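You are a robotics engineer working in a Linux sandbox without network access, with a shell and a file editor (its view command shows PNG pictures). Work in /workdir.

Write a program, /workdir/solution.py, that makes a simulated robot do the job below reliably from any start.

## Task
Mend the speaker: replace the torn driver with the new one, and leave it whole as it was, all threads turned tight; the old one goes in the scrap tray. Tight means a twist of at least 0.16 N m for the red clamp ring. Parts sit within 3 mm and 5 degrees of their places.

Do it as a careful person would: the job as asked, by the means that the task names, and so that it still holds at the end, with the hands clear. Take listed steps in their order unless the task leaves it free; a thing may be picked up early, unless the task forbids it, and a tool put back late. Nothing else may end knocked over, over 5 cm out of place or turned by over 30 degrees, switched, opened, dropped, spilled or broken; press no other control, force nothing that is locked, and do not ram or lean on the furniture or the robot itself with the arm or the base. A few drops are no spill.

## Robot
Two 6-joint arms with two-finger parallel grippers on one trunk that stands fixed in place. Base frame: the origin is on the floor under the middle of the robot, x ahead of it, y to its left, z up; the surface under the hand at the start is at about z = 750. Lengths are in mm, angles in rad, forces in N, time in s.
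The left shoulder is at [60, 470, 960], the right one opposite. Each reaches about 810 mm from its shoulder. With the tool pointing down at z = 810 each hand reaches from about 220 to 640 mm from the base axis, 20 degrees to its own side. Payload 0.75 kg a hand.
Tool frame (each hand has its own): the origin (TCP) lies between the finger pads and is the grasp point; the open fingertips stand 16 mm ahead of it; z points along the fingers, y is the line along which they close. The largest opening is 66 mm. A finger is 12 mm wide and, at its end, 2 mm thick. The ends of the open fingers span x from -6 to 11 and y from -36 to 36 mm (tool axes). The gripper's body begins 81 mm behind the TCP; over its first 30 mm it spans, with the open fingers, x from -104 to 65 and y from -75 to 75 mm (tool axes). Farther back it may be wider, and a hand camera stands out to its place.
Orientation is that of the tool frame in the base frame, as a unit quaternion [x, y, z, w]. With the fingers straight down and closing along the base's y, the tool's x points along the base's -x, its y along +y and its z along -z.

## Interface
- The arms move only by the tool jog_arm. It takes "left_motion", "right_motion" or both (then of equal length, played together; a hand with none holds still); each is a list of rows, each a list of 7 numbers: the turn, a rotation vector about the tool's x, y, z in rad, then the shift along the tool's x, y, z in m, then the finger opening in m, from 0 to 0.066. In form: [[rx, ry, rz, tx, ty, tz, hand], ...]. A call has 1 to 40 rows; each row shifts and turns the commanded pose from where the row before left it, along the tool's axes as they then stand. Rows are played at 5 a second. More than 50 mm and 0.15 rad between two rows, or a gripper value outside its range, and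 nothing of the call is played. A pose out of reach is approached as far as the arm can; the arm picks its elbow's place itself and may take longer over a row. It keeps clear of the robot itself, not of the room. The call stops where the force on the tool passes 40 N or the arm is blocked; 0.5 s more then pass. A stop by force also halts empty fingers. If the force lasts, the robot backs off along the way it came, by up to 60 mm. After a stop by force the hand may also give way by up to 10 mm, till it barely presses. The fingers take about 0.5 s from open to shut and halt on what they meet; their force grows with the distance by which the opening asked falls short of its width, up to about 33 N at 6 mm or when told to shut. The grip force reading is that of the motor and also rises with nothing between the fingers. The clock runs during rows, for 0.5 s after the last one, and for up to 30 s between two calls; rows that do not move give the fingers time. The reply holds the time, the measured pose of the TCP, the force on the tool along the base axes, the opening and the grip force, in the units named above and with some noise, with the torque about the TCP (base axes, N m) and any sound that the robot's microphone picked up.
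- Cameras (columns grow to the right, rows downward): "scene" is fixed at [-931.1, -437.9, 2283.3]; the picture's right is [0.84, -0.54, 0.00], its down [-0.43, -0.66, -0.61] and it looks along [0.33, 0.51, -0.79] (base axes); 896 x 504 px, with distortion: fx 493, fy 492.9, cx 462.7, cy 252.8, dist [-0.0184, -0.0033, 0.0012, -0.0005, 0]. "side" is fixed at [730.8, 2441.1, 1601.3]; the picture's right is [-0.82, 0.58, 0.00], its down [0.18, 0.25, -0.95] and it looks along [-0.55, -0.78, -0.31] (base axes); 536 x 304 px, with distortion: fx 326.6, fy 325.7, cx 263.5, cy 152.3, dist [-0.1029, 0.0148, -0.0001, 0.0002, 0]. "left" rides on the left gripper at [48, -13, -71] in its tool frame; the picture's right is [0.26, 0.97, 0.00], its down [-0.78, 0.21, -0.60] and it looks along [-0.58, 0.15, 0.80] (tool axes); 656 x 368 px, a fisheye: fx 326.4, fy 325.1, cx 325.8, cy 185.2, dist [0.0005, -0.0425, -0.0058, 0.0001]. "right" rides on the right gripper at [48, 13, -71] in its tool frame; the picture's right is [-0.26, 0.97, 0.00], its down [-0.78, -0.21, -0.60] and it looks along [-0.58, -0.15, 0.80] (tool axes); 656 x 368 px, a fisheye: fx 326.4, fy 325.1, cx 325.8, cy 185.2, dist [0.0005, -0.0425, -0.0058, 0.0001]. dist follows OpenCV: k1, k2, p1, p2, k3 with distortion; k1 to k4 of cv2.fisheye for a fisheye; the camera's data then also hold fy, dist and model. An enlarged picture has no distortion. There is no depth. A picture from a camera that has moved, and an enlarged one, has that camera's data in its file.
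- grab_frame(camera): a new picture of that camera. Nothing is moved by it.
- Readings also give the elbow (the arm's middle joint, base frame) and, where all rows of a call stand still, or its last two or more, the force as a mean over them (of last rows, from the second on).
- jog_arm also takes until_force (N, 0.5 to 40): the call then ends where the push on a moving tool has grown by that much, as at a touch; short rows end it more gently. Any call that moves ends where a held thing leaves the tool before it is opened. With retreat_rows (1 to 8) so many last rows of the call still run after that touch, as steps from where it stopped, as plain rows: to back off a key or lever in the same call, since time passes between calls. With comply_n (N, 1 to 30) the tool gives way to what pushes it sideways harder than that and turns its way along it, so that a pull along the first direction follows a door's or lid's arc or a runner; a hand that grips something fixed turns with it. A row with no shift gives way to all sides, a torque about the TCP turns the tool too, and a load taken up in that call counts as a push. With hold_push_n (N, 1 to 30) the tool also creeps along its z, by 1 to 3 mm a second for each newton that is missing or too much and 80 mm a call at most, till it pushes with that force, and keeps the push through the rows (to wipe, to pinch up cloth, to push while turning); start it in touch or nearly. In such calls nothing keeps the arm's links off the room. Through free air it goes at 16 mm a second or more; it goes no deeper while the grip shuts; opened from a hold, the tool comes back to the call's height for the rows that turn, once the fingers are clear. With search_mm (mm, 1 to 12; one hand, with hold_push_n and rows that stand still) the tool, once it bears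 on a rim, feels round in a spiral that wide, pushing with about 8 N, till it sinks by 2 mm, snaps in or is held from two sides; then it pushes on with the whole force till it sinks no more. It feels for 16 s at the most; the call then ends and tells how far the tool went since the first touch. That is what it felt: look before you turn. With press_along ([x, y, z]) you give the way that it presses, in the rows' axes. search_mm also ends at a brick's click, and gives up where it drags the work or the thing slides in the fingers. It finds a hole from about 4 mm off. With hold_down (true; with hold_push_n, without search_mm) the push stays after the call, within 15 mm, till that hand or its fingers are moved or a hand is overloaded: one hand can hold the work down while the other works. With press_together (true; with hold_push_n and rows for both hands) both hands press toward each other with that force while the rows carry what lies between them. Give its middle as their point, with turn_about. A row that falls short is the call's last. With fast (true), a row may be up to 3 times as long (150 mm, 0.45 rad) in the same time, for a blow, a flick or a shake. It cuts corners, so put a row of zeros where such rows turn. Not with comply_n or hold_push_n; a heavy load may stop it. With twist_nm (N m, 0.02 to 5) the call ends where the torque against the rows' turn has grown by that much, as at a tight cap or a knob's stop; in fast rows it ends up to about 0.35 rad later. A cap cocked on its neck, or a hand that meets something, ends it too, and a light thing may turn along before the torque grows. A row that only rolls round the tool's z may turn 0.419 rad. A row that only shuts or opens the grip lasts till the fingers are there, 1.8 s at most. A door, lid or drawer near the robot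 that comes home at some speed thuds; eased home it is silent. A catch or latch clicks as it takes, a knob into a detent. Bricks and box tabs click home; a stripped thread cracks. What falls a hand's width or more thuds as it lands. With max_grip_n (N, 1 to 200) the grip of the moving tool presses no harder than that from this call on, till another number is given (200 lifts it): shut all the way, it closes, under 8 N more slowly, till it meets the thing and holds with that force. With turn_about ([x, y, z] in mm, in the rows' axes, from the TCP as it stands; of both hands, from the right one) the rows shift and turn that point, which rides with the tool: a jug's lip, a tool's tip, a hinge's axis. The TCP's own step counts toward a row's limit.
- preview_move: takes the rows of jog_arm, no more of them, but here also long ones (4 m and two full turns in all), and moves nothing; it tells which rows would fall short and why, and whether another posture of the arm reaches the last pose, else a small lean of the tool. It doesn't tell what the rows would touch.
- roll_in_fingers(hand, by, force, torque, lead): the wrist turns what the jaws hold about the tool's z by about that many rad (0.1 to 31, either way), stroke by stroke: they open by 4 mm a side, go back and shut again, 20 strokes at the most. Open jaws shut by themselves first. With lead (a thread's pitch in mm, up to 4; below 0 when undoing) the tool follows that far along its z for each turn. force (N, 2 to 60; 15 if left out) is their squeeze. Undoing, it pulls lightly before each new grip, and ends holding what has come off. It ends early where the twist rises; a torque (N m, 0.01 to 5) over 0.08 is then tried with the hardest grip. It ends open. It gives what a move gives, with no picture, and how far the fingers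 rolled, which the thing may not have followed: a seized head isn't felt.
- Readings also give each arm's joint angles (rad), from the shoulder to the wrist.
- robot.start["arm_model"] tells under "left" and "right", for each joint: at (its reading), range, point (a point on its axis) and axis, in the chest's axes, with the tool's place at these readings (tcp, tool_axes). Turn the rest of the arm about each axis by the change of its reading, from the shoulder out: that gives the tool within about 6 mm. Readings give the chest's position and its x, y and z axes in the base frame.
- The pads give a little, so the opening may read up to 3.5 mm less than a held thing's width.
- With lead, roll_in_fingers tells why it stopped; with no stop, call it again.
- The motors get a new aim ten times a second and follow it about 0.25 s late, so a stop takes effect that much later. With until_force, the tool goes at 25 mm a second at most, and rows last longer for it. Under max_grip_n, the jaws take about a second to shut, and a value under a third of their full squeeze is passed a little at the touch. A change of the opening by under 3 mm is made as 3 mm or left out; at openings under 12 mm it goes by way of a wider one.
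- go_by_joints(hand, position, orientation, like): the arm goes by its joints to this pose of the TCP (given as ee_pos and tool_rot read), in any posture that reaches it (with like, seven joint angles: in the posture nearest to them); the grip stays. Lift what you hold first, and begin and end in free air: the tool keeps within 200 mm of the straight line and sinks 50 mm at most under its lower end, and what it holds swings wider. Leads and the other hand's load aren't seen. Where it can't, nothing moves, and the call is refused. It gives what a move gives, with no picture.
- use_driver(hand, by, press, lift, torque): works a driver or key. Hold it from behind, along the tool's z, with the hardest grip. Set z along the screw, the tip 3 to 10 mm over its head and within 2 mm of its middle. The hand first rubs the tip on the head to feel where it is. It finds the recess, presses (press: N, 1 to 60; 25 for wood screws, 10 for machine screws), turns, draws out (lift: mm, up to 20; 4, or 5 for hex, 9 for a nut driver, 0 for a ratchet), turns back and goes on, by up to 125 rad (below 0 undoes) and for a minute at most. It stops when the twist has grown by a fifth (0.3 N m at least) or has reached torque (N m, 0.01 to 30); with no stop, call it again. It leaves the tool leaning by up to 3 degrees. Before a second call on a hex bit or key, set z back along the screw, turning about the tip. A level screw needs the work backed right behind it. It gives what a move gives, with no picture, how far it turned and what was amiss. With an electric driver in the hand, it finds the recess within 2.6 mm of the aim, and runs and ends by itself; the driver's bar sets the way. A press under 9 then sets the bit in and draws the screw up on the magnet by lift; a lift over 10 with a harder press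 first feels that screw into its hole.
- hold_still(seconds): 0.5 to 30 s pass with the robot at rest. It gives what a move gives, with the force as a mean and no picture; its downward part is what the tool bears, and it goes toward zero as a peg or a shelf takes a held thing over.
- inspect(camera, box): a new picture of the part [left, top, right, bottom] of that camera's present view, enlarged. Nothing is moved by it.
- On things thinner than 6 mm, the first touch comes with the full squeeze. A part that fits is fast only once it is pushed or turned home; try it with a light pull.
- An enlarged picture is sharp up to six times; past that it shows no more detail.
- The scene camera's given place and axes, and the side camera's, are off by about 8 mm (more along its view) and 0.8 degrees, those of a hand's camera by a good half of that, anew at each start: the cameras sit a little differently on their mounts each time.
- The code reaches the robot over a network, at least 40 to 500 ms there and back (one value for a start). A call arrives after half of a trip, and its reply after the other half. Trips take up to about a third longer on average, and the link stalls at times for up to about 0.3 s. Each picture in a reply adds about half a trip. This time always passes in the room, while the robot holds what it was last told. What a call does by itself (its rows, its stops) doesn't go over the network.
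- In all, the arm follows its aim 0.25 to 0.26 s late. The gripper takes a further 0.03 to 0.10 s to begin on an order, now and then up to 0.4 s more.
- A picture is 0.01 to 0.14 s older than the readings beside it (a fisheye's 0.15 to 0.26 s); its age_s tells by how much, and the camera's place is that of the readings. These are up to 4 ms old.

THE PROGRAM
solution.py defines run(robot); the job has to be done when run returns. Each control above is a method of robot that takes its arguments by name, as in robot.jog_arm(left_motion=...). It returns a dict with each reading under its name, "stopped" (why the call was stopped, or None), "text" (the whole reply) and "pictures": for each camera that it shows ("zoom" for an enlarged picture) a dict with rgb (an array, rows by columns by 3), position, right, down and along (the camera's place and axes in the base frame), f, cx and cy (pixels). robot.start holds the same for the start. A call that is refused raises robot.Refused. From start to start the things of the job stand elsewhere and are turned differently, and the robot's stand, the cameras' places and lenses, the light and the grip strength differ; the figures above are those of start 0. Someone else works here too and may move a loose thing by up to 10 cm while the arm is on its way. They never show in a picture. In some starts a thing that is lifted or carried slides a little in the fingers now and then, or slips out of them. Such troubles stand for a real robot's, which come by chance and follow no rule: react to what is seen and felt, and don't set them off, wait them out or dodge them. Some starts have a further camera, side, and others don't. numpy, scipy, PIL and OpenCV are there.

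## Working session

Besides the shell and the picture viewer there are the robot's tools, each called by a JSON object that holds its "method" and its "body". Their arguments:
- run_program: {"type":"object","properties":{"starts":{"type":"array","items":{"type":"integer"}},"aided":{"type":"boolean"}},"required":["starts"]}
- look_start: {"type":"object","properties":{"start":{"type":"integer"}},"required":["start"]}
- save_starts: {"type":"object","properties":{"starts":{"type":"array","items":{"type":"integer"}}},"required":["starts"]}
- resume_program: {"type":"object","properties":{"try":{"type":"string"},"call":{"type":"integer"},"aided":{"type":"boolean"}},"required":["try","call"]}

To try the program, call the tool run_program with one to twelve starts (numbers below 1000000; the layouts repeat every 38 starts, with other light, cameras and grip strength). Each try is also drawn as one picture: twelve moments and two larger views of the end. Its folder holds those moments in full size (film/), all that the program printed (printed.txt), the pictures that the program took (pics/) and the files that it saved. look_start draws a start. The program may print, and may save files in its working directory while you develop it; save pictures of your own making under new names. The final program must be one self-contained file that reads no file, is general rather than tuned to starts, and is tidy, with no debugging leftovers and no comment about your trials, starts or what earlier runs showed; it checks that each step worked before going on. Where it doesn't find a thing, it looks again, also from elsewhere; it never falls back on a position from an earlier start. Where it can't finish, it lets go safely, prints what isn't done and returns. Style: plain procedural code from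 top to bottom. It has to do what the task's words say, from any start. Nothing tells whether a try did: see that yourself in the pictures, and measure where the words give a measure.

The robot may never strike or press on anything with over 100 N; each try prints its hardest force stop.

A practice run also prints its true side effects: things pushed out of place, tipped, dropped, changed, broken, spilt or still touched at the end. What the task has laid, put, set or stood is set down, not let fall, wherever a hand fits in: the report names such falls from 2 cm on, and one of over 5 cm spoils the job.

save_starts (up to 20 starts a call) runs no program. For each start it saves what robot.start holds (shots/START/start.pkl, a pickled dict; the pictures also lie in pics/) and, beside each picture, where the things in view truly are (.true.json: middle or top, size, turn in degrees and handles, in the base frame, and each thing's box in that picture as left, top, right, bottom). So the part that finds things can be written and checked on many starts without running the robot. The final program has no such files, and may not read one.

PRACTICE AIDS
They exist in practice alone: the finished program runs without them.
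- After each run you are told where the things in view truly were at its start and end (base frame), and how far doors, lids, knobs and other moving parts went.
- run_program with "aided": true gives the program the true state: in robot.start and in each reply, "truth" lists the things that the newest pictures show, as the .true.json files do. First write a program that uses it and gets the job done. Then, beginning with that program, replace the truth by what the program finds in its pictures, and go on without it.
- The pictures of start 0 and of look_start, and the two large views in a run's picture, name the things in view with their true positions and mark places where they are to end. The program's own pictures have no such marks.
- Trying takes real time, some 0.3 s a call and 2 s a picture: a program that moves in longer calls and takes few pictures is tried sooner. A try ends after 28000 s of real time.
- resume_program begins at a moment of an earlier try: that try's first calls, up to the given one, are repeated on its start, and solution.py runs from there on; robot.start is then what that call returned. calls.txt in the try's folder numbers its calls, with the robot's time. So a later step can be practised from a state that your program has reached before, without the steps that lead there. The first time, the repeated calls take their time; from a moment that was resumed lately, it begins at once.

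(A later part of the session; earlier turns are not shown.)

```bash
cd /workdir && cat src/a_geom.py src/b_move.py
```

```text
"""Mend the speaker: grille off, clamp ring off, driver swapped, ring tight, grille on.

Lengths are in mm, angles in rad; poses are 4 x 4 matrices in the base frame.
"""
from itertools import product

import cv2
import numpy as np
from scipy.spatial import ConvexHull
from scipy.spatial.transform import Rotation

HANDS = ("left", "right")
SIDE = {"left": 1, "right": -1}
OTHER = {"left": "right", "right": "left"}
UP = np.array([0.0, 0.0, 1.0])
MAT = 757.0      # height of the work mat
TRAVEL = 865.0   # from this height on an empty hand passes over everything on the mat

ROBOT = {}       # the robot and its newest readings
ARM = {}         # per hand: kinematics, calibration, last command, what it holds
PLACE = {}       # per standing thing: the pose of the middle of its top face


class Mishap(Exception):
    """A step did not work out; it is tried anew after another look."""


# ---------------------------------------------------------------- geometry

def rot(v):
    return cv2.Rodrigues(np.asarray(v, float))[0]


def rotvec(R):
    return Rotation.from_matrix(R[:3, :3]).as_rotvec()


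def frame(R=np.eye(3), t=(0, 0, 0)):
    T = np.eye(4)
    T[:3, :3], T[:3, 3] = R, t
    return T


def shift(x, y, z):
    return frame(t=(x, y, z))


def upright(x, y, z, yaw=0.0):
    return frame(rot([0, 0, yaw]), (x, y, z))


def inv(T):
    return frame(T[:3, :3].T, -T[:3, :3].T @ T[:3, 3])


def put(T, points):
    return np.asarray(points, float) @ T[:3, :3].T + T[:3, 3]


def nudge(x):
    return frame(rot(x[3:6]), x[:3])


def gap_between(A, B):
    """The shift and turn that lead from pose A to pose B, in A's axes."""
    D = inv(A) @ B
    return np.r_[D[:3, 3], rotvec(D)]


def yaw_of(T):
    return np.arctan2(T[1, 0], T[0, 0])


def tilt_of(T):
    return np.arccos(np.clip(T[2, 2], -1, 1))


def wrap(angle):
    return (angle + np.pi) % (2 * np.pi) - np.pi


def tool(position, heading, lean=0.0):
    """Fingers down, the camera looking toward heading; lean tips the fingers that way too."""
    return frame(rot([0, 0, heading]) @ np.diag([-1.0, 1, -1]) @ rot([0, -lean, 0]), position)


def raised(T, by):
    return shift(0, 0, by) @ T


def aloft(T):
    return raised(T, max(0.0, TRAVEL - T[2, 3]))


def level(T):
    return upright(*T[:3, 3], yaw_of(T))


def distance(A, B):
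    return np.linalg.norm(A[:2, 3] - B[:2, 3])


def between(A, B, s):
    R = A[:3, :3] @ rot(s * rotvec(A[:3, :3].T @ B[:3, :3]))
    return frame(R, (1 - s) * A[:3, 3] + s * B[:3, 3])


# ---------------------------------------------------------------- kinematics

JOINTS = [0, 1, 3, 4, 5, 6]
SPAN, REACH = 606.0, 588.0   # from shoulder to wrist: with the arm straight, and at most in work
MOUNT = {"left": frame(rot([-0.544, -0.4183, 1.2641]), (48, -12.8, -70.7)),
         "right": frame(rot([-0.4484, -0.5822, 1.759]), (48, 12.8, -70.7))}


def square_up(R):
    U, _, Vt = np.linalg.svd(np.asarray(R, float))
    return U @ Vt


def forward(hand, q):
    """The tool's pose and its Jacobian at these joint angles."""
    arm = ARM[hand]
    R, t = np.eye(3), np.zeros(3)
    points, axes = np.zeros((6, 3)), np.zeros((6, 3))
    for j in range(6):
        points[j], axes[j] = R @ arm["point"][j] + t, R @ arm["axis"][j]
        R = R @ rot(arm["axis"][j] * (q[j] - arm["at"][j]))
        t = points[j] - R @ arm["point"][j]
    T = frame(R, t) @ arm["tool"]
    return T, np.vstack([np.cross(axes, T[:3, 3] - points).T, axes.T])


def true_tool(hand, q, fault=None):
    """Where the tool really is at these motor angles, given the joints' offsets and sag."""
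    fault = ARM[hand]["fault"] if fault is None else fault
    return forward(hand, q + fault[:6] + fault[6:12] * forward(hand, q)[1][2] / 500)


def true_camera(hand, q, fault=None):
    fault = ARM[hand]["fault"] if fault is None else fault
    return true_tool(hand, q, fault)[0] @ ARM[hand]["mount"] @ nudge(fault[12:])


def solve(hand, goal, q, model=true_tool):
    """The motor angles near q that bring the tool to goal, and by how much they miss it."""
    q, scale = np.array(q, float), np.array([1, 1, 1, 200, 200, 200])
    low, high = ARM[hand]["range"].T
    for _ in range(40):
        T, J = model(hand, q)
        miss = scale * np.r_[goal[:3, 3] - T[:3, 3], rotvec(goal[:3, :3] @ T[:3, :3].T)]
        if np.linalg.norm(miss) < 0.01:
            break
        J = J * scale[:, None]
        step = np.linalg.solve(J.T @ J + 4 * np.eye(6), J.T @ miss)
        q = np.clip(q + step * min(1, 0.4 / np.abs(step).max()), low + 0.03, high - 0.03)
    return q, np.linalg.norm(miss)


def stretch(hand, goal):
    """How far the wrist is from the shoulder."""
    return np.linalg.norm(put(goal, [0, 0, -200]) - ARM[hand]["point"][1])


def bearing(hand, T):
    """The direction from the shoulder to a pose."""
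    x, y = T[:2, 3] - ARM[hand]["point"][0, :2]
    return np.arctan2(y, x)


def easy(hand, goal):
    """Whether a pose lies well within reach, with the wrist bent and not wound up."""
    length = stretch(hand, goal)
    if not 240 < length < REACH:
        return False
    wrist = goal @ shift(0, 0, -200)
    slope = np.arcsin((wrist[2, 3] - ARM[hand]["point"][1, 2]) / length) - np.arccos(length / SPAN)
    _, across, along = goal[:3, :3].T @ rot([0, 0, bearing(hand, wrist)]) @ rot([0, -slope, 0])
    hinge = np.cross([1, 0, 0], along)
    hinge /= np.linalg.norm(hinge) + 1e-9
    return 0.33 < np.arccos(along[0]) < 2.0 and hinge[1] > 0 and hinge @ across > -0.9


def posture(hand, goal):
    """The elbow-up, unflipped posture for a pose, or None if there is none."""
    radial = bearing(hand, goal @ shift(0, 0, -200))
    twist = wrap(np.arctan2(-goal[0, 1], goal[1, 1]) - radial)
    seed = [radial * ARM[hand]["axis"][0][2], 0.55, 1.2, 0, 1.3, SIDE[hand] * np.clip(twist, -2.9, 2.9)]
    q, miss = solve(hand, goal, seed)
    return q if miss < 0.1 and q[4] > 0.15 and abs(q[3]) < 2 else None


# ---------------------------------------------------------------- moving
# The joints are soft and stick. Each is commanded a little ahead of where it is to go.

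PLAY = np.array([[-2, 3], [-46, -3], [-14, 3], [-4, 4], [-8, 3], [-4, 4]]) / 1000  # backward, forward
STIFFNESS = np.array([90, 200, 200, 12, 40, 11.0])                                # N m per rad
FINE = [0, 1, 4, 5]                                                               # waist, shoulder, wrist, roll


def read(reply):
    """Note a reply's readings."""
    ROBOT["reply"] = reply
    ROBOT["heard"] += str(reply.get("heard", ""))
    for hand, arm in ARM.items():
        q = np.array(reply[hand + "_joint angles"])[JOINTS]
        T, J = forward(hand, q)
        miss = np.array(reply[hand + "_ee_pos"]) - T[:3, 3]
        arm["q"] = q + J[:3].T @ np.linalg.solve(J[:3] @ J[:3].T + 150.0 ** 2 * np.eye(3), miss)
        arm["width"] = reply[hand + "_finger_gap"]
    return reply


def latched():
    """Whether the grille was last heard snapping on rather than popping off."""
    return ROBOT["heard"].rfind("snap") >= ROBOT["heard"].rfind("pop")


def set_up(robot):
    start = robot.start
    for store in (ROBOT, ARM, PLACE):
        store.clear()
    ROBOT.update(robot=robot, lens={hand: start["pictures"][hand] for hand in HANDS}, sightings=[],
                 heard="", undone=0.0, fallen=set())
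    chest = np.array([0, 0, start["chest position"][2]])
    for hand in HANDS:
        model = start["arm_model"][hand]
        axis = np.array(model["axis"])[JOINTS]
        ARM[hand] = {"at": np.array(model["at"])[JOINTS], "range": np.array(model["range"])[JOINTS],
                     "point": np.array(model["point"])[JOINTS] + chest,
                     "axis": axis / np.linalg.norm(axis, axis=1)[:, None],
                     "tool": frame(square_up(model["tool_axes"]).T, model["tcp"] + chest),
                     "fault": np.zeros(18), "mount": MOUNT[hand], "play": PLAY.copy(),
                     "opening": 66.0, "grips": None, "holds": None, "grasp": None,
                     "parked": False, "anchored": False}
    read(start)
    for arm in ARM.values():
        arm["order"] = arm["q"].copy()


def where(hand):
    return true_tool(hand, ARM[hand]["q"])[0]


def play(hand, orders, **options):
    """Play a list of commanded joint angles."""
    arm = ARM[hand]
    arm["parked"] = False
    for first in range(0, len(orders), 40):
        poses = [forward(hand, q)[0] for q in [arm["order"], *orders[first:first + 40]]]
        steps = [gap_between(a, b) for a, b in zip(poses, poses[1:])]
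        rows = [[*step[3:].tolist(), *(step[:3] / 1000).tolist(), arm["opening"] / 1000] for step in steps]
        reply = read(ROBOT["robot"].jog_arm(**{hand + "_motion": rows}, **options))
        arm["order"] = orders[first:first + 40][-1]
        if reply["stopped"]:
            arm.update(order=arm["q"].copy(), anchored=False)
        if arm["grips"] and arm["width"] < WIDTH[arm["grips"]] - 5:
            name, arm["grips"] = arm["grips"], None
            raise Mishap("the %s slipped out of the fingers" % name)
        if reply["stopped"]:
            break
    return reply


def follow(hand, path, free=True):
    """Make the joints follow a path in spite of their friction; in free air, learn that friction."""
    arm = ARM[hand]
    low, high = arm["play"].T
    orders, way, rest = [], np.zeros(6), path[0]
    for q in path[1:]:
        moving = np.abs(q - rest) > 0.0005
        way, rest = np.where(moving, np.sign(q - rest), way), np.where(moving, q, rest)
        lead = (low + high) / 2 + way * (high - low) / 2
        orders += [rest + lead] if orders else [path[0] + lead, rest + lead]
    if play(hand, orders + orders[-1:])["stopped"]:
        raise Mishap("the %s hand ran into something" % hand)
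    for j in np.flatnonzero(way) if free else ():
        end = int(way[j] > 0)
        change = 0.5 * np.clip(rest[j] - arm["q"][j], -0.015, 0.015)
        arm["play"][j, end] += change
        if arm["play"][j, 1] - arm["play"][j, 0] < 0.5 * np.ptp(PLAY[j]):
            arm["play"][j, 1 - end] += change
    arm["play"] = np.clip(arm["play"], PLAY - 0.03, PLAY + 0.03)


def move(hand, *goals, step=20.0, free=True):
    """Go along straight lines through these poses."""
    path, T = [ARM[hand]["q"]], where(hand)
    for goal in goals:
        gap = gap_between(T, goal)
        count = int(max(np.linalg.norm(gap[:3]) / step, np.linalg.norm(gap[3:]) / 0.09)) + 1
        for k in range(1, count + 1):
            path.append(solve(hand, between(T, goal, k / count), path[-1])[0])
        T = goal
    follow(hand, path, free)


def steer(hand, q, goal, joints):
    """The angles at which the tool has goal's position and turn about its z, if only these joints move."""
    q = q.copy()
    for _ in range(3):
        T, J = true_tool(hand, q)
        miss = np.r_[goal[:3, 3] - T[:3, 3], 100 * gap_between(T, goal)[5]]
        J = np.vstack([J[:3], 100 * T[:3, 2] @ J[3:]])[:, joints]
        q[joints] += np.linalg.solve(J.T @ J + 20 ** 2 * np.eye(len(joints)), J.T @ miss)
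    return q


def short_way(hand, q, goal, step=2.5):
    """A straight path that leaves out the elbow, whose jerks are too coarse for fine work."""
    start = true_tool(hand, q)[0]
    count = int(np.linalg.norm(goal[:3, 3] - start[:3, 3]) / step) + 1
    return list(np.linspace(q, steer(hand, q, goal, FINE), count + 1))


def creep(hand, goal, free=False):
    follow(hand, short_way(hand, ARM[hand]["q"], goal), free)


def settle(hand, goal, within, height=2.5):
    """Correct a hand in free air until it is this close to the goal sideways, and in height."""
    for rounds in range(6):
        T = where(hand)
        above, turn = T[2, 3] - goal[2, 3], np.abs(gap_between(T, goal)[3:])
        if above > 8 and rounds:
            raise Mishap("the hand came down on something")
        if turn[:2].max() > 0.03:
            move(hand, goal, step=5)
        elif distance(T, goal) > within or abs(above) > height or turn[2] > 0.01:
            creep(hand, raised(goal, above) if abs(above) < height else goal, free=True)
        else:
            break


def shoulder_to(hand, q, z):
    """The angles at which the tool is at this height, if only the shoulder moves."""
    q = q.copy()
    for _ in range(3):
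        T, J = true_tool(hand, q)
        q[1] += (z - T[2, 3]) / J[2, 1]
    return q


def thread_through(hand, gate, depth):
    """Pass exactly through a pose, by the shoulder alone once the other joints are set, and go on straight down."""
    arm, z = ARM[hand], gate[2, 3]
    q = solve(hand, gate, arm["q"])[0]
    move(hand, true_tool(hand, shoulder_to(hand, q, z + 7))[0], step=5)
    for _ in range(8):
        miss = gap_between(true_tool(hand, shoulder_to(hand, arm["q"], z))[0], gate)
        if np.hypot(*miss[:2]) < 0.5 and abs(miss[5]) < 0.006:
            break
        q = steer(hand, arm["q"], gate, FINE)
        q[1] = arm["q"][1] if where(hand)[2, 3] > z + 3.5 else shoulder_to(hand, q, z + 7)[1]
        follow(hand, [arm["q"], q])
    arc = list(np.linspace(arm["q"], shoulder_to(hand, arm["q"], z - 3), 6))
    follow(hand, arc[:-1] + short_way(hand, arc[-1], raised(gate, -depth)), free=False)


def anchor(hand):
    """Rows are steps from the robot's commanded pose; after the start or a stop, set that to a known one."""
    arm = ARM[hand]
    order = arm["q"] + PLAY.mean(1)
    T = forward(hand, order)[0]
    try:
        read(ROBOT["robot"].go_by_joints(hand=hand, position=T[:3, 3].tolist(),
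                                         orientation=Rotation.from_matrix(T[:3, :3]).as_quat().tolist(),
                                         like=list(ROBOT["reply"][hand + "_joint angles"])))
    except ROBOT["robot"].Refused:
        return
    arm.update(order=order, play=PLAY.copy(), anchored=True)


def swing(hand, goal):
    """Go to a pose joint by joint, through free air."""
    start, end = ARM[hand]["q"], posture(hand, goal)
    if end is None:
        raise Mishap("a pose is out of the %s hand's reach" % hand)
    count = 2
    while True:
        path = list(np.linspace(start, end, count))
        poses = [forward(hand, q)[0] for q in path]
        steps = np.array([gap_between(a, b) for a, b in zip(poses, poses[1:])])
        excess = np.linalg.norm(steps.reshape(-1, 2, 3) / [[25], [0.12]], axis=2).max()
        if excess <= 1:
            return follow(hand, path)
        count = int(count * excess) + 1


def travel(hand, goal):
    """Take an empty hand up, over and down to a pose."""
    if where(hand)[2, 3] < TRAVEL - 10:
        move(hand, aloft(where(hand)), step=12)
    if not ARM[hand]["anchored"]:
        anchor(hand)
    swing(hand, aloft(goal))
    if goal[2, 3] < TRAVEL:
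        move(hand, goal, step=12)


def park(hand):
    if not ARM[hand]["parked"]:
        travel(hand, tool((340, SIDE[hand] * 330, 960), -SIDE[hand] * 0.4))
        ARM[hand]["parked"] = True


def relax(hand):
    """Command the middle of each joint's play: the hand stays put and bears on nothing."""
    arm = ARM[hand]
    order = arm["q"] + arm["play"].mean(1)
    return play(hand, [(arm["order"] + order) / 2, order])


def bear_down(hand, force):
    """Press straight down on what the hand touches."""
    arm = ARM[hand]
    J = forward(hand, arm["q"])[1]
    way = np.sign(np.linalg.solve(J, [0, 0, -1, 0, 0, 0])) * [0, 1, 0, 0, 0, 0]
    order = arm["q"] + arm["play"].mean(1) + way * np.ptp(arm["play"], axis=1) / 2 - force * J[2] / 1000 / STIFFNESS
    return play(hand, list(np.linspace(arm["order"], order, 5)[1:]) + [order])


def grip(hand, opening):
    ARM[hand].update(opening=float(opening), grips=None)
    play(hand, [ARM[hand]["order"]])
    return ARM[hand]["width"]


def roll(hand, angle, step, **options):
    """Roll the wrist alone to this angle; above 0 lies anticlockwise, seen from above."""
    arm = ARM[hand]
    order = np.r_[arm["order"][:5], angle * roll_sense(hand)]
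    count = int(abs(order[5] - arm["order"][5]) / step) + 1
    return play(hand, list(np.linspace(arm["order"], order, count + 1)[1:]) + [order], **options)


def roll_sense(hand):
    return np.sign(forward(hand, ARM[hand]["q"])[1][5, 5])


def rolled(hand):
    return ARM[hand]["q"][5] * roll_sense(hand)
```

```bash
cd /workdir && cat src/c_vis.py
```

```text
# ---------------------------------------------------------------- pictures

def pixels(picture, X):
    """Pixels of points given in the camera's axes."""
    X = np.atleast_2d(X)
    if picture.get("model") == "fisheye":
        r = np.hypot(X[:, 0], X[:, 1]) + 1e-9
        angle = np.arctan2(r, X[:, 2])
        scale = angle * np.polyval([*picture["dist"][::-1], 1], angle ** 2) / r
    else:
        scale = 1 / np.maximum(X[:, 2], 1e-3)
    return np.c_[picture["cx"] + picture["f"] * X[:, 0] * scale,
                 picture["cy"] + picture.get("fy", picture["f"]) * X[:, 1] * scale]


def sample(image, uv):
    uv = uv.astype(np.float32)
    return cv2.remap(image, uv[..., 0], uv[..., 1], cv2.INTER_LINEAR, borderMode=cv2.BORDER_REPLICATE)


def unseen(picture, uv):
    """Which pixels lie outside the picture or behind the hand."""
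    size = np.array(picture["hidden"].shape[::-1])
    outside = ((uv < 2) | (uv > size - 3)).any(-1)
    outside |= np.hypot(uv[..., 0] - picture["cx"], uv[..., 1] - picture["cy"]) > 0.98 * picture["f"]
    return outside | (sample(picture["hidden"], uv) > 0)


def finger_corners(width, side):
    corners = np.array([[9.1, 0, 16], [-0.95, 0, 16], [9.1, 1.5, 16.25], [-0.95, 1.5, 16.25],
                        [13.65, 2.8, -14], [-11.2, 2.8, -14], [15.05, 15.05, -14], [-9.2, 15.05, -14]])
    return (corners + [0, width / 2, 0]) * [1, side, 1]


def cover(picture, points):
    """Mark what lies behind the hull of these points (camera's axes) as hidden."""
    s = np.linspace(0, 1, 6)[:, None, None, None]
    X = (points[:, None] * s + points[None] * (1 - s)).reshape(-1, 3)
    uv = np.clip(pixels(picture, X[X[:, 2] > 8]), -3000, 3000).astype(np.int32)
    if len(uv) > 2:
        hull = cv2.convexHull(uv)
        cv2.fillConvexPoly(picture["hidden"], hull, 1)
        cv2.polylines(picture["hidden"], [hull], True, 1, 5)


def teal(colours):
    red, green, blue = np.moveaxis(colours, -1, 0)
    return (green > 1.3 * red + 4) & (blue > 1.1 * red + 4)


def develop(picture, hand, fingers=True):
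    arm = ARM[hand]
    picture = dict(picture, hand=hand, q=arm["q"].copy())
    picture["soft"] = cv2.GaussianBlur(picture["rgb"].astype(np.float32), (0, 0), 0.8)
    picture["mat"] = np.percentile(np.r_[picture["soft"][teal(picture["soft"]), 1], 255], 70)  # how bright its green is
    picture["hidden"] = np.zeros(picture["rgb"].shape[:2], np.uint8)
    for side in (1, -1) if fingers else ():
        corners = finger_corners(arm["width"], side)
        corners[4:] += 1.3 * (corners[4:] - corners[:4])
        cover(picture, put(inv(arm["mount"]), corners))
    return picture


def eye(picture):
    return true_camera(picture["hand"], picture["q"])


def photo(hand):
    return develop(ROBOT["robot"].grab_frame(camera=hand)["pictures"][hand], hand)


# ---------------------------------------------------------------- fitting outlines
# An outline is a table of edge samples: point, tangent, outward direction, and the
# mix of red, green and blue that grows from inside to outside.

def straight(a, b, outward, colour, step=2.0, trim=1.5):
    a, b = np.array(a, float), np.array(b, float)
    length = np.linalg.norm(b - a)
    trim = min(trim, length / 3)
    s = np.linspace(trim, length - trim, max(2, int(length / step)))[:, None] / length
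    return np.hstack([a + (b - a) * s, np.tile([*(b - a) / length, *outward, *colour], (len(s), 1))])


def circle(radius, colour, count=60):
    angle = np.arange(count) * 2 * np.pi / count
    out = np.c_[np.cos(angle), np.sin(angle), 0 * angle]
    return np.hstack([out * radius, np.cross(UP, out), out, np.tile(colour, (count, 1))])


def rectangle(a, b, colour, trim=2.5):
    return np.vstack([straight([-a, s * b, 0], [a, s * b, 0], [0, s, 0], colour, trim=trim) for s in (1, -1)]
                     + [straight([s * a, -b, 0], [s * a, b, 0], [s, 0, 0], colour, trim=trim) for s in (1, -1)])


def silhouette(corners, viewer, colour, step=2.0, trim=1.5, open_end=()):
    rays = corners - viewer
    ahead = (rays / np.linalg.norm(rays, axis=1)[:, None]).mean(0)
    across = np.linalg.svd(ahead[None])[2][1:]
    ring = ConvexHull(rays @ across.T / (rays @ ahead)[:, None]).vertices
    parts = []
    for i, j in zip(ring, np.roll(ring, -1)):
        if i not in open_end or j not in open_end:
            normal = np.cross(rays[i], rays[j])
            normal *= -np.sign(normal @ ahead) / np.linalg.norm(normal)
            parts.append(straight(corners[i], corners[j], normal, colour, step, trim))
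    return np.vstack(parts)


def find_edges(picture, T, outline, reach, least):
    """For each sample: the strongest edge across it within reach (mm), its normal, whether found, whether in view."""
    X = put(T, outline[:, :3])
    uv = pixels(picture, X)
    along = pixels(picture, put(T, outline[:, :3] + 0.05 * outline[:, 3:6])) - uv
    along /= np.linalg.norm(along, axis=1)[:, None] + 1e-12
    normal = np.c_[along[:, 1], -along[:, 0]]
    outward = pixels(picture, put(T, outline[:, :3] + 0.05 * outline[:, 6:9])) - uv
    normal *= np.where((outward * normal).sum(1) < 0, -1, 1)[:, None]
    half = int(np.ceil(max(2.5, reach * picture["f"] / np.median(np.linalg.norm(X, axis=1))))) + 2
    steps = np.arange(-half, half + 1)
    spots = uv[:, None] + steps[None, :, None] * normal[:, None]
    colours = sum(sample(picture["soft"], spots + k * along[:, None]) for k in range(-2, 3)) / 5
    on_white = (colours[:, -1, :2] > picture["mat"] * np.array([1.3, 1.15])).all(1)
    slope = np.gradient((colours * np.where(on_white[:, None], [0, 1, 0], outline[:, 9:12])[:, None]).sum(2), axis=1)
    blind = unseen(picture, spots)
    k = np.argmax((np.where(blind, 0, slope) * (1 - 0.5 * (steps / half) ** 2))[:, 1:-1], 1) + 1
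    i = np.arange(len(k))
    a, b, c = slope[i, k - 1], slope[i, k], slope[i, k + 1]
    in_view = ~blind[:, half] & (X[:, 2] > 5)
    found = in_view & (b >= least) & (b >= a) & (b >= c) & ~blind[i, k]
    offset = steps[k] + 0.5 * (a - c) / np.minimum(a - 2 * b + c, -1e-6)
    return uv + offset[:, None] * normal, normal, found, in_view


def fit(picture, guess, shape, reaches, doubt, least=2.0, prior=None):
    """Fit a shape (a function of the viewer's place that gives its outline); poses are in the camera's axes."""
    T, prior = guess, guess if prior is None else prior
    hold = np.asarray(doubt, float) ** -2
    for reach in reaches:
        outline = shape(inv(T)[:3, 3])
        edges, normal, found, in_view = find_edges(picture, T, outline, reach, least)
        if found.sum() < 12:
            return {"pose": T, "match": 0.0, "shown": 0.0, "outline": outline}
        points, edges, normal = outline[found, :3], edges[found], normal[found]
        per_mm = picture["f"] / np.median(np.linalg.norm(put(T, points), axis=1))
        for share in (0.5, 0.35, 0.25, 0.2, 0.15, 0.15):
            r, *moved = [((pixels(picture, put(T @ nudge(d), points)) - edges) * normal).sum(1)
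                         for d in np.vstack([np.zeros(6), 1e-4 * np.eye(6)])]
            J = (np.array(moved) - r).T / 1e-4
            width = max(0.5, share * reach * per_mm)
            weight = (1 + (r / width) ** 2) ** -2 / (2 * width) ** 2
            firmness = J.T @ (J * weight[:, None])
            T = T @ nudge(-np.linalg.solve(firmness + np.diag(hold),
                                           J.T @ (weight * r) + hold * gap_between(prior, T)))
    close = np.abs(r) < max(1.0, 0.35 * per_mm)
    return {"pose": T, "match": close.sum() / in_view.sum(), "shown": in_view.mean(),
            "firmness": firmness, "outline": outline}


def find_mount(picture):
    """Find the camera's true place on the hand from the fingers' outlines."""
    hand = picture["hand"]

    def fingers(viewer):
        return np.vstack([silhouette(finger_corners(ARM[hand]["width"], side), viewer, (0.33, 0.33, 0.33),
                                     0.7, 0.7, (4, 5, 6, 7)) for side in (1, -1)])

    given = inv(MOUNT[hand])
    fits = [fit(picture, given @ shift(x, y, 0), fingers, (6, 4, 2, 1, 0.5), [5] * 3 + [0.006] * 3, prior=given)
            for x in (0, -6, 6) for y in (0, -6, 6)]
    best = max(fits, key=lambda f: f["match"])
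    if best["match"] > 0.6:
        ARM[hand]["mount"] = inv(best["pose"])
    return best["match"]


# ---------------------------------------------------------------- calibration
# A hand's fault holds six joint offsets, six sags and what is left of its camera's misplacement.

FAULT_SIZE = np.array([0.02, 0.02, 0.02, 0.06, 0.03, 0.06, 1e-5, 0.01, 0.01, 0.01, 0.01, 1e-5,
                       0.3, 0.3, 0.3, 0.004, 0.004, 0.004])
SIGHT_NOISE = np.array([0.25, 0.25, 0.3, 0.002, 0.002, 0.002])


def spot_pose(spot):
    return upright(spot[0], spot[1], MAT + HEIGHT["speaker"], spot[2])


def add_sighting(picture, result, spot):
    """Note a sighting of the closed speaker, which stands at spot (x, y, yaw)."""
    spread = np.linalg.inv(result["firmness"] * 4 + np.diag([1e-4] * 3 + [1e-2] * 3)) + np.diag(SIGHT_NOISE ** 2)
    ROBOT["sightings"].append({"hand": picture["hand"], "q": picture["q"], "pose": result["pose"], "spot": spot,
                               "weight": np.linalg.cholesky(np.linalg.inv(spread)).T})


def adjust():
    """Fit both arms' faults and the speaker's spots to all sightings."""
    spots = {id(sight["spot"]): sight["spot"] for sight in ROBOT["sightings"]}
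    hold = np.r_[FAULT_SIZE, FAULT_SIZE, np.tile([1e3, 1e3, 10], len(spots))] ** -2
    for rounds in range(7):
        normal, pull = np.diag(hold), np.zeros(len(hold))
        pull[:36] = hold[:36] * np.r_[ARM["left"]["fault"], ARM["right"]["fault"]]
        for sight in ROBOT["sightings"]:
            r, J = sight_error(sight)
            first = 36 + 3 * list(spots).index(id(sight["spot"]))
            columns = np.r_[18 * HANDS.index(sight["hand"]) + np.arange(18), first + np.arange(3)]
            trust = 1 if rounds < 3 else 1 / (1 + r @ r / 30)
            normal[np.ix_(columns, columns)] += trust * J.T @ J
            pull[columns] += trust * J.T @ r
        step = -np.linalg.solve(normal, pull)
        for k, hand in enumerate(HANDS):
            ARM[hand]["fault"] = ARM[hand]["fault"] + step[18 * k:18 * k + 18]
        for k, spot in enumerate(spots.values()):
            spot += step[36 + 3 * k:39 + 3 * k]


def sight_error(sight):
    """A sighting's weighted error, and how the hand's fault and the thing's place change it."""
    hand, q = sight["hand"], sight["q"]
    T, J = true_tool(hand, q)
    camera, thing = true_camera(hand, q), spot_pose(sight["spot"])
    R, view = thing[:3, :3], camera[:3, :3]
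    joints = np.vstack([J[:3] + np.cross(J[3:].T, thing[:3, 3] - T[:3, 3]).T, J[3:]])
    mount = np.block([[view, np.cross(view.T, thing[:3, 3] - camera[:3, 3]).T], [np.zeros((3, 3)), view]])
    moves = np.hstack([-joints, -joints * J[2] / 500, -mount, np.eye(6)[:, [0, 1, 5]]])
    moves = np.vstack([R.T @ moves[:3], R.T @ moves[3:]])
    return sight["weight"] @ gap_between(camera @ sight["pose"], thing), sight["weight"] @ moves
```

```bash
cd /workdir && cat src/d_find.py
```

```text
# ---------------------------------------------------------------- the things

HALF = {"speaker": (60, 30), "housing": (60, 30), "grille": (60, 30), "tray": (50, 40),
        "ring": (23, 23), "old driver": (18, 18), "new driver": (18, 18)}
HEIGHT = {"speaker": 56, "housing": 30, "grille": 26, "tray": 22, "ring": 18.5, "old driver": 24, "new driver": 24}
WIDTH = {"speaker": 59.5, "housing": 59.5, "grille": 59, "ring": 44, "old driver": 34.5, "new driver": 34.5}  # as gripped
ROUND = ("ring", "old driver", "new driver")
BOSS = -22.0                             # the threaded boss lies this far along the housing
SEAT = {"new driver": ("housing", shift(BOSS, 0, 19)),  # what takes a part, and where the part's top lies from its top
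        "ring": ("housing", shift(BOSS, 0, 21.5)),
        "grille": ("housing", shift(0, 0, 26)),
        "old driver": ("tray", shift(0, 0, 6))}
AREA = (250, 650, -460, 360)             # the part of the table that is searched: x from, to, y from, to


def seat_of(name):
    host, seat = SEAT[name]
    return PLACE[host] @ seat


def held(hand):
    """The pose of what a hand holds."""
    return where(hand) @ ARM[hand]["grasp"]


def outline(name, viewer):
    """The edges of a thing's top face as they show from a viewer's place."""
    if name == "ring":
        return np.vstack([circle(22.8, (-1, 1, 0)), circle(15.8, (1, -1, 0))])
    if name in ROUND:
        near = np.linalg.norm(viewer) < 215
        return np.vstack([circle(17.95 if near else 12.5, (-1, 0, 0)), circle(15.9, (0.33, 0.33, 0.33))])
    if name == "tray":
        return rectangle(50, 40, (-1, 0, 0), trim=8)
    edges = rectangle(60, 30, (-1, 0, 0))
    if name == "housing":
        facing = ((viewer - edges[:, :3]) * edges[:, 6:9]).sum(1) > 0
        edges[:, 9:] = np.where(facing[:, None], (-0.7, -0.3, 0), (-1, 1, 0))
        rays = (viewer - edges[:, :3]) / max(viewer[2], 30)
        passes = [np.hypot(*(edges[:, :2] + z * rays[:, :2] - [BOSS, 0]).T) for z in (10, 22)]
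        edges = edges[np.minimum(*passes) > 24]
    return edges


def corners(name):
    """Points round a thing's top and foot."""
    a, b = HALF[name]
    rim = circle(a, UP, 16)[:, :3] if name in ROUND else rectangle(a, b, UP, trim=0)[::4, :3]
    rim = rim if name in ROUND else np.vstack([rim, [[x, y, 0] for x in (a, -a) for y in (b, -b)]])
    return np.vstack([rim, rim - HEIGHT[name] * UP])


def colours_at(picture, pose, points):
    """The colours at those of a thing's points that show."""
    uv = pixels(picture, put(pose, points))[None]
    return sample(picture["soft"], uv)[~unseen(picture, uv)]


def tint(picture, pose, edges):
    """The median colour along an outline."""
    colours = colours_at(picture, pose, edges[:, :3])
    return np.median(colours, axis=0) + 1 if len(colours) else np.ones(3)


def right_colour(picture, name, pose):
    if name == "ring":
        red, green, blue = tint(picture, pose, circle(19.3, UP))
        return red > 1.6 * max(green, blue)
    if name in ROUND:
        cone, surround, rim = [tint(picture, pose @ shift(0, 0, z), circle(r, UP)) for r, z in ((9, -2), (14.5, 0), (17, 0))]
        yellow = cone[2] / cone[0] < 0.5 * rim[2] / rim[0]
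        return cone[0] > 1.2 * surround[0] and yellow == (name == "new driver")
    if name == "tray":
        red, green, blue = tint(picture, pose, circle(22, UP))
        return red > 1.5 * green
    red, green, blue = tint(picture, pose, rectangle(58, 28, UP))
    darkest, brightest = (0.0, 0.75) if name == "housing" else (0.55, 1.6)
    return 0.7 * green < red < 1.5 * green and darkest < green / picture["mat"] < brightest


def wrong_way_round(picture, pose):
    """Whether the plain end of the housing shows where its boss should be."""
    plain = tint(picture, pose, rectangle(58, 28, UP))
    disc = np.vstack([circle(radius, UP, 24)[:, :3] for radius in (11, 13.5, 16, 18.5)])
    ends = [colours_at(picture, pose, disc + [x, 0, 0]) for x in (-24, 24)]
    boss, port = [np.minimum(np.abs(end - plain).max(1) / plain.max(), 0.5).sum() / max(len(end), 1) for end in ends]
    return port > boss


def genuine(picture, name, pose):
    """Whether a box's top is even and the mat shows round it, unlike the leaflet and its pictures."""
    if name in ROUND:
        return True
    a, b = HALF[name]
    around = rectangle(a + 25, b + 25, UP)[:, :3] - HEIGHT[name] * UP
    patch = np.vstack([circle(radius, UP, 17)[:, :3] for radius in (3, 5.5, 8)])
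    patches = [colours_at(picture, pose, patch + [x, y, 0]) for x in (-42, -14, 14, 42) for y in (-14, 14)]
    greys = [colours[:, 1].mean() for colours in patches if len(colours) > 40] or [1]
    even = name in ("housing", "tray") or min(greys) > 0.55 * max(*greys, 0.9 * picture["mat"])
    return even and teal(colours_at(picture, pose, around)).sum() > 0.2 * len(around)


def proposals(picture, name, z, guess, within):
    """The likeliest poses of a thing whose top lies at this height."""
    grid = np.mgrid[AREA[0]:AREA[1]:2, AREA[2]:AREA[3]:2, z:z + 1][..., 0].transpose(1, 2, 0)
    uv = pixels(picture, put(inv(eye(picture)), grid.reshape(-1, 3))).reshape(*grid.shape[:2], 2)
    dx, dy = np.gradient(sample(picture["soft"], uv), axis=(0, 1))
    blur = 0.6 if name in ROUND else 1.2
    cos, sin, total = [cv2.GaussianBlur(a.sum(2), (0, 0), blur) for a in (dx * dx - dy * dy, 2 * dx * dy, dx * dx + dy * dy)]
    weight = (~unseen(picture, uv) / (total + 20)).astype(np.float32)
    edges = outline(name, 1000 * UP)
    yaws = [0.0] if name in ROUND else np.arange(-np.pi, 0, np.pi / 45)
    scores = []
    for yaw in yaws:
        cells = tuple(np.round(put(upright(0, 0, 0, yaw), edges[:, :3])[:, :2] / 2 + 35).astype(int).T)
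        angle = 2 * (np.arctan2(edges[:, 7], edges[:, 6]) + yaw)
        score = 0
        for field, values in ((cos, np.cos(angle)), (sin, np.sin(angle))):
            kernel = np.zeros((71, 71), np.float32)
            np.add.at(kernel, cells, values / len(edges))
            score = score + cv2.filter2D(field * weight, -1, kernel, borderType=cv2.BORDER_CONSTANT)
        scores.append(score)
    best, turn = np.max(scores, axis=0), np.argmax(scores, axis=0)
    near = guess is None or np.linalg.norm(grid[..., :2] - guess[:2, 3], axis=2) < within
    peaks = np.argwhere((best == cv2.dilate(best, np.ones((5, 5)))) & (best > 0.15) & near)
    peaks = sorted(peaks, key=lambda p: -best[tuple(p)])[:8]
    return [upright(*grid[i, j], yaws[turn[i, j]]) for i, j in peaks]


def match(picture, name, guess, doubt):
    """Fit a thing near a guessed pose. The result's "place" is its pose in the base frame."""
    camera, best = eye(picture), None
    doubt = [*doubt[:5], 1e-4 if name in ROUND else doubt[5]]
    for reaches in ((1.5, 1, 0.8), (3, 2, 1.2, 0.8)) if name in ROUND else ((2, 1.5, 1, 0.7), (7, 4, 2, 1, 0.7)):
        result = fit(picture, inv(camera) @ guess, lambda viewer: outline(name, viewer), reaches, doubt,
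                     1.5 if name == "housing" else 2.5)
        result["place"] = camera @ result["pose"]
        if result["shown"] < (0.45 if name in ROUND or result["match"] < 0.7 else 0.2) or not right_colour(picture, name, result["pose"]):
            result["match"] = 0.0
        best = result if best is None or result["match"] > best["match"] + 0.03 else best
        if best["match"] > 0.93:
            break
    return best


def calibrated(hand):
    return sum(sight["hand"] == hand for sight in ROBOT["sightings"]) >= 3


def detect(picture, name, guess=None, within=np.inf):
    """Find a standing thing in a picture, within some distance of a guess."""
    rough = not calibrated(picture["hand"])
    doubt = [20, 20, 20, 0.1, 0.1, 0.1] if rough else [10, 10, 4, 0.008, 0.008, 0.1]
    if picture.get("partly"):
        doubt[2:5] = 0.1, 0.002, 0.002
    if name in ROBOT["fallen"]:
        doubt[2:5] = 10, 0.15, 0.15
    heights = [MAT + HEIGHT[name]]
    for z in [] if guess is None else [guess[2, 3]] + [heights[0] + up for up in (16, 32, 48) if name in ROBOT["fallen"]]:
        heights += [z] if np.abs(z - np.array(heights)).min() > 8 else []

    def tried(start):
        result = match(picture, name, start, doubt)
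        place = result["place"]
        twins = [other for other, T in PLACE.items() if other != name and HALF[other] == HALF[name]
                 and distance(T, place) < 1.6 * HALF[name][1] and abs(T[2, 3] - place[2, 3]) < 15]
        off = abs(place[2, 3] - start[2, 3]) > (40 if rough else 12) or tilt_of(place) > 0.2 + 2 * doubt[3] * (not rough)
        if guess is not None and distance(guess, place) < 25:
            sure = result["match"] > 0.5 if start is guess else result["match"] > 0.65 and result["shown"] > 0.45
        else:
            sure = result["match"] > (0.8 if name in ROUND else 0.85) and result["shown"] > 0.65
            sure = sure and genuine(picture, name, result["pose"])
        return [result] if sure and not off and not twins else []

    results = [] if guess is None else tried(guess)
    if not results or results[0]["match"] < 0.85:
        results += [result for z in heights for start in proposals(picture, name, z, guess, within) for result in tried(start)]
    best = max(results, key=lambda r: r["match"] * r["shown"] ** 0.3, default=None)
    if best and guess is not None:
        turn = wrap(yaw_of(guess) - yaw_of(best["place"]))
        if name == "housing" and abs(np.sin(turn)) > 0.5:
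            turn = np.pi * wrong_way_round(picture, best["pose"])
        elif name not in ROUND:
            turn = np.pi * (abs(turn) > np.pi / 2)
        best["pose"], best["place"] = [best[key] @ upright(0, 0, 0, turn) for key in ("pose", "place")]
    return best


def lies_on(name, host):
    """Whether a thing lies on or in another."""
    x, y, _ = np.abs(gap_between(PLACE[host], PLACE[name])[:3])
    return name != host and x < HALF[host][0] and y < HALF[host][1] and PLACE[name][2, 3] > PLACE[host][2, 3]


def note(name, T):
    """Note a thing's place; what lies on it goes with it."""
    for rider in [rider for rider in PLACE if name in PLACE and lies_on(rider, name) and name in ("housing", "tray")]:
        PLACE[rider] = T @ inv(PLACE[name]) @ PLACE[rider]
    PLACE[name] = T


def see(hand, name, picture=None, within=20):
    """Take a picture from where the hand is and note a standing thing's place. Tells how well it showed."""
    picture = picture or photo(hand)
    arm = ARM[hand]
    if arm["holds"]:
        picture = dict(picture, hidden=picture["hidden"].copy(), partly=True)
        cover(picture, put(inv(arm["mount"]) @ arm["grasp"], corners(arm["holds"])))
    result = detect(picture, name, PLACE[name], within)
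    if result:
        note(name, level(result["place"]))
    return result["match"] if result else 0.0


def see_held(hand, picture=None):
    """Measure how the held thing sits in the fingers. Tells whether it showed."""
    arm = ARM[hand]
    picture = picture or photo(hand)
    best, score = None, 0.55
    for dx, dz, tilt in [(0, 0, 0)] + [(x, z, t) for t in (0, -0.2, 0.2) for z in (0, 4) for x in (0, -4, 4)]:
        start = where(hand) @ shift(dx, 0, dz + 14) @ frame(rot([0, tilt, 0])) @ shift(0, 0, -14) @ arm["grasp"]
        result = match(picture, arm["holds"], start, [6, 6, 6, 0.02, 0.02, 0.02])
        grasp = inv(where(hand)) @ result["place"]
        merit = result["match"] - 0.015 * np.linalg.norm(grasp[:3, 3] - arm["grasp"][:3, 3])
        if merit > score and abs(grasp[1, 3]) < 1.4:
            best, score = grasp, merit
        if score > 0.82:
            break
    if best is not None:
        arm["grasp"] = best
    return best is not None


def viewpoint(hand, name, heading, lean=0.0, away=None):
    """A pose from which the hand's camera has a thing in plain view, leaning as far as the reach asks."""
    away = away or (175 if name in ROUND else 200)
    radial = bearing(hand, PLACE[name])
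    for extra in np.arange(0, 0.9, 0.1):
        T = tool((0, 0, 0), heading + np.clip(2 * extra - 0.4, 0, 0.8) * wrap(radial - heading), min(lean + extra, 0.6))
        camera = PLACE[name][:3, 3] - (away + 150 * extra) * T[:3, :3] @ [-0.46, 0.11 * SIDE[hand], 0.88]
        T[:3, 3] = camera - T[:3, :3] @ MOUNT[hand][:3, 3]
        if easy(hand, aloft(T)):
            return aloft(T)
    return None


def look_at(hand, name, heading=None):
    """Go and look at a thing. Tells whether it showed."""
    T = viewpoint(hand, name, bearing(hand, PLACE[name]) if heading is None else heading)
    if T is None:
        return False
    park(OTHER[hand])
    travel(hand, T)
    return see(hand, name, None, 130)


# Overview poses for the left hand (x, y, z, heading, lean); the right hand's are mirrored.
OVERVIEWS = [(295, 200, 1050, -0.3, 0), (365, 180, 1040, -0.3, 0), (435, 190, 1020, -0.3, 0),
             (330, 100, 960, -0.3, 0.1), (400, 300, 950, -1.2, 0.2), (300, 280, 950, 0, 0),
             (440, 130, 940, -0.6, 0), (460, 300, 940, 0, 0), (380, 240, 940, 0.3, 0)]


def overviews(count=len(OVERVIEWS)):
    """Pictures of the mat from one pose after the other."""
    for first in range(0, count, 3):
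        for hand in HANDS:
            if not ARM[hand]["holds"]:
                park(OTHER[hand])
                for x, y, z, heading, lean in OVERVIEWS[first:first + 3]:
                    travel(hand, tool((x, SIDE[hand] * y, z), SIDE[hand] * heading, lean))
                    yield photo(hand)


def locate(name, pictures=()):
    """Find a thing anywhere on the mat: in these pictures, else in new ones."""
    def sightings(pictures):
        results = [(picture, detect(picture, name, PLACE.get(name))) for picture in pictures]
        return [(calibrated(picture["hand"]), result["match"] ** 4 * result["shown"] / np.linalg.norm(result["pose"][:3, 3]),
                 eye(picture)[:3, 3], result["place"]) for picture, result in results if result]

    found = sightings(pictures) or next(filter(None, (sightings([picture]) for picture in overviews())), None)
    if not found:
        raise RuntimeError("the %s is nowhere to be seen" % name)
    exact, _, camera, place = max(found, key=lambda sighting: sighting[:2])
    top = MAT + HEIGHT[name]
    if exact and place[2, 3] > top + 13:
        top = place[2, 3]
    x, y, _ = camera + (place[:3, 3] - camera) * ((top - camera[2]) / (place[2, 3] - camera[2]) if exact else 1)
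    note(name, upright(x, y, top, yaw_of(place)))


def nearest_hand(name):
    return min(HANDS, key=lambda hand: stretch(hand, PLACE[name]))


def look_for(name):
    """Find a thing that may have moved: near its last place, else anywhere."""
    if not look_at(nearest_hand(name), name):
        locate(name)
        look_at(nearest_hand(name), name)


def look_round(hand):
    """Look at the closed speaker from several sides to learn an arm's faults. Gives the pictures."""
    pictures, spot = [], None
    views = [(0, 0.1, 240), (0.9, 0.1, 200), (-0.9, 0.1, 200), (0, 0.35, 190), (-0.4, -0.1, 170), (0.4, 0.2, 260),
             (-0.5, 0.3, 230), (0.5, 0, 180)]
    park(OTHER[hand])
    for turn, lean, away in views:
        T = viewpoint(hand, "speaker", bearing(hand, PLACE["speaker"]) + turn, lean, away)
        if T is None:
            continue
        travel(hand, T)
        picture = photo(hand)
        result = detect(picture, "speaker", PLACE["speaker"], 130)
        if result is None or result["match"] < 0.8 or result["shown"] < 0.6:
            continue
        if spot is None or distance(result["place"], spot_pose(spot)) > 8 + 12 / len(pictures):
            spot = np.r_[result["place"][:2, 3], yaw_of(result["place"])]
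        add_sighting(picture, result, spot)
        adjust()
        PLACE["speaker"] = spot_pose(spot)
        pictures.append(picture)
        if sum(sight["spot"] is spot for sight in ROBOT["sightings"]) == 5:
            break
    return pictures


def calibrate():
    """Calibrate both arms, and one against the other, on the closed speaker. Gives the pictures."""
    pictures, spots = [], []
    for hand in sorted(HANDS, key=lambda hand: stretch(hand, PLACE["speaker"])):
        new = look_round(hand)
        pictures += new
        spots += [ROBOT["sightings"][-1]["spot"]] if new else []
    if not any(map(calibrated, HANDS)) or not spots:
        raise Mishap("the cameras cannot make out the speaker")
    first, last = spots[0], spots[-1]
    if distance(spot_pose(first), spot_pose(last)) < 30 and abs(wrap(first[2] - last[2])) < 0.08:
        for sight in ROBOT["sightings"]:
            sight["spot"] = last if sight["spot"] is first else sight["spot"]
        adjust()
    PLACE["speaker"] = spot_pose(last)
    return pictures


def survey():
    """Calibrate the arms, find the things and map the bare mat."""
    for hand in HANDS:
        find_mount(develop(ROBOT["lens"][hand], hand, fingers=False))
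    pictures = list(overviews(3))
    locate("speaker", pictures)
    pictures += calibrate()
    ROBOT["home"] = PLACE["speaker"]
    locate("new driver", pictures[:6])
    locate("tray", pictures[:6])
    map_mat(pictures)
```

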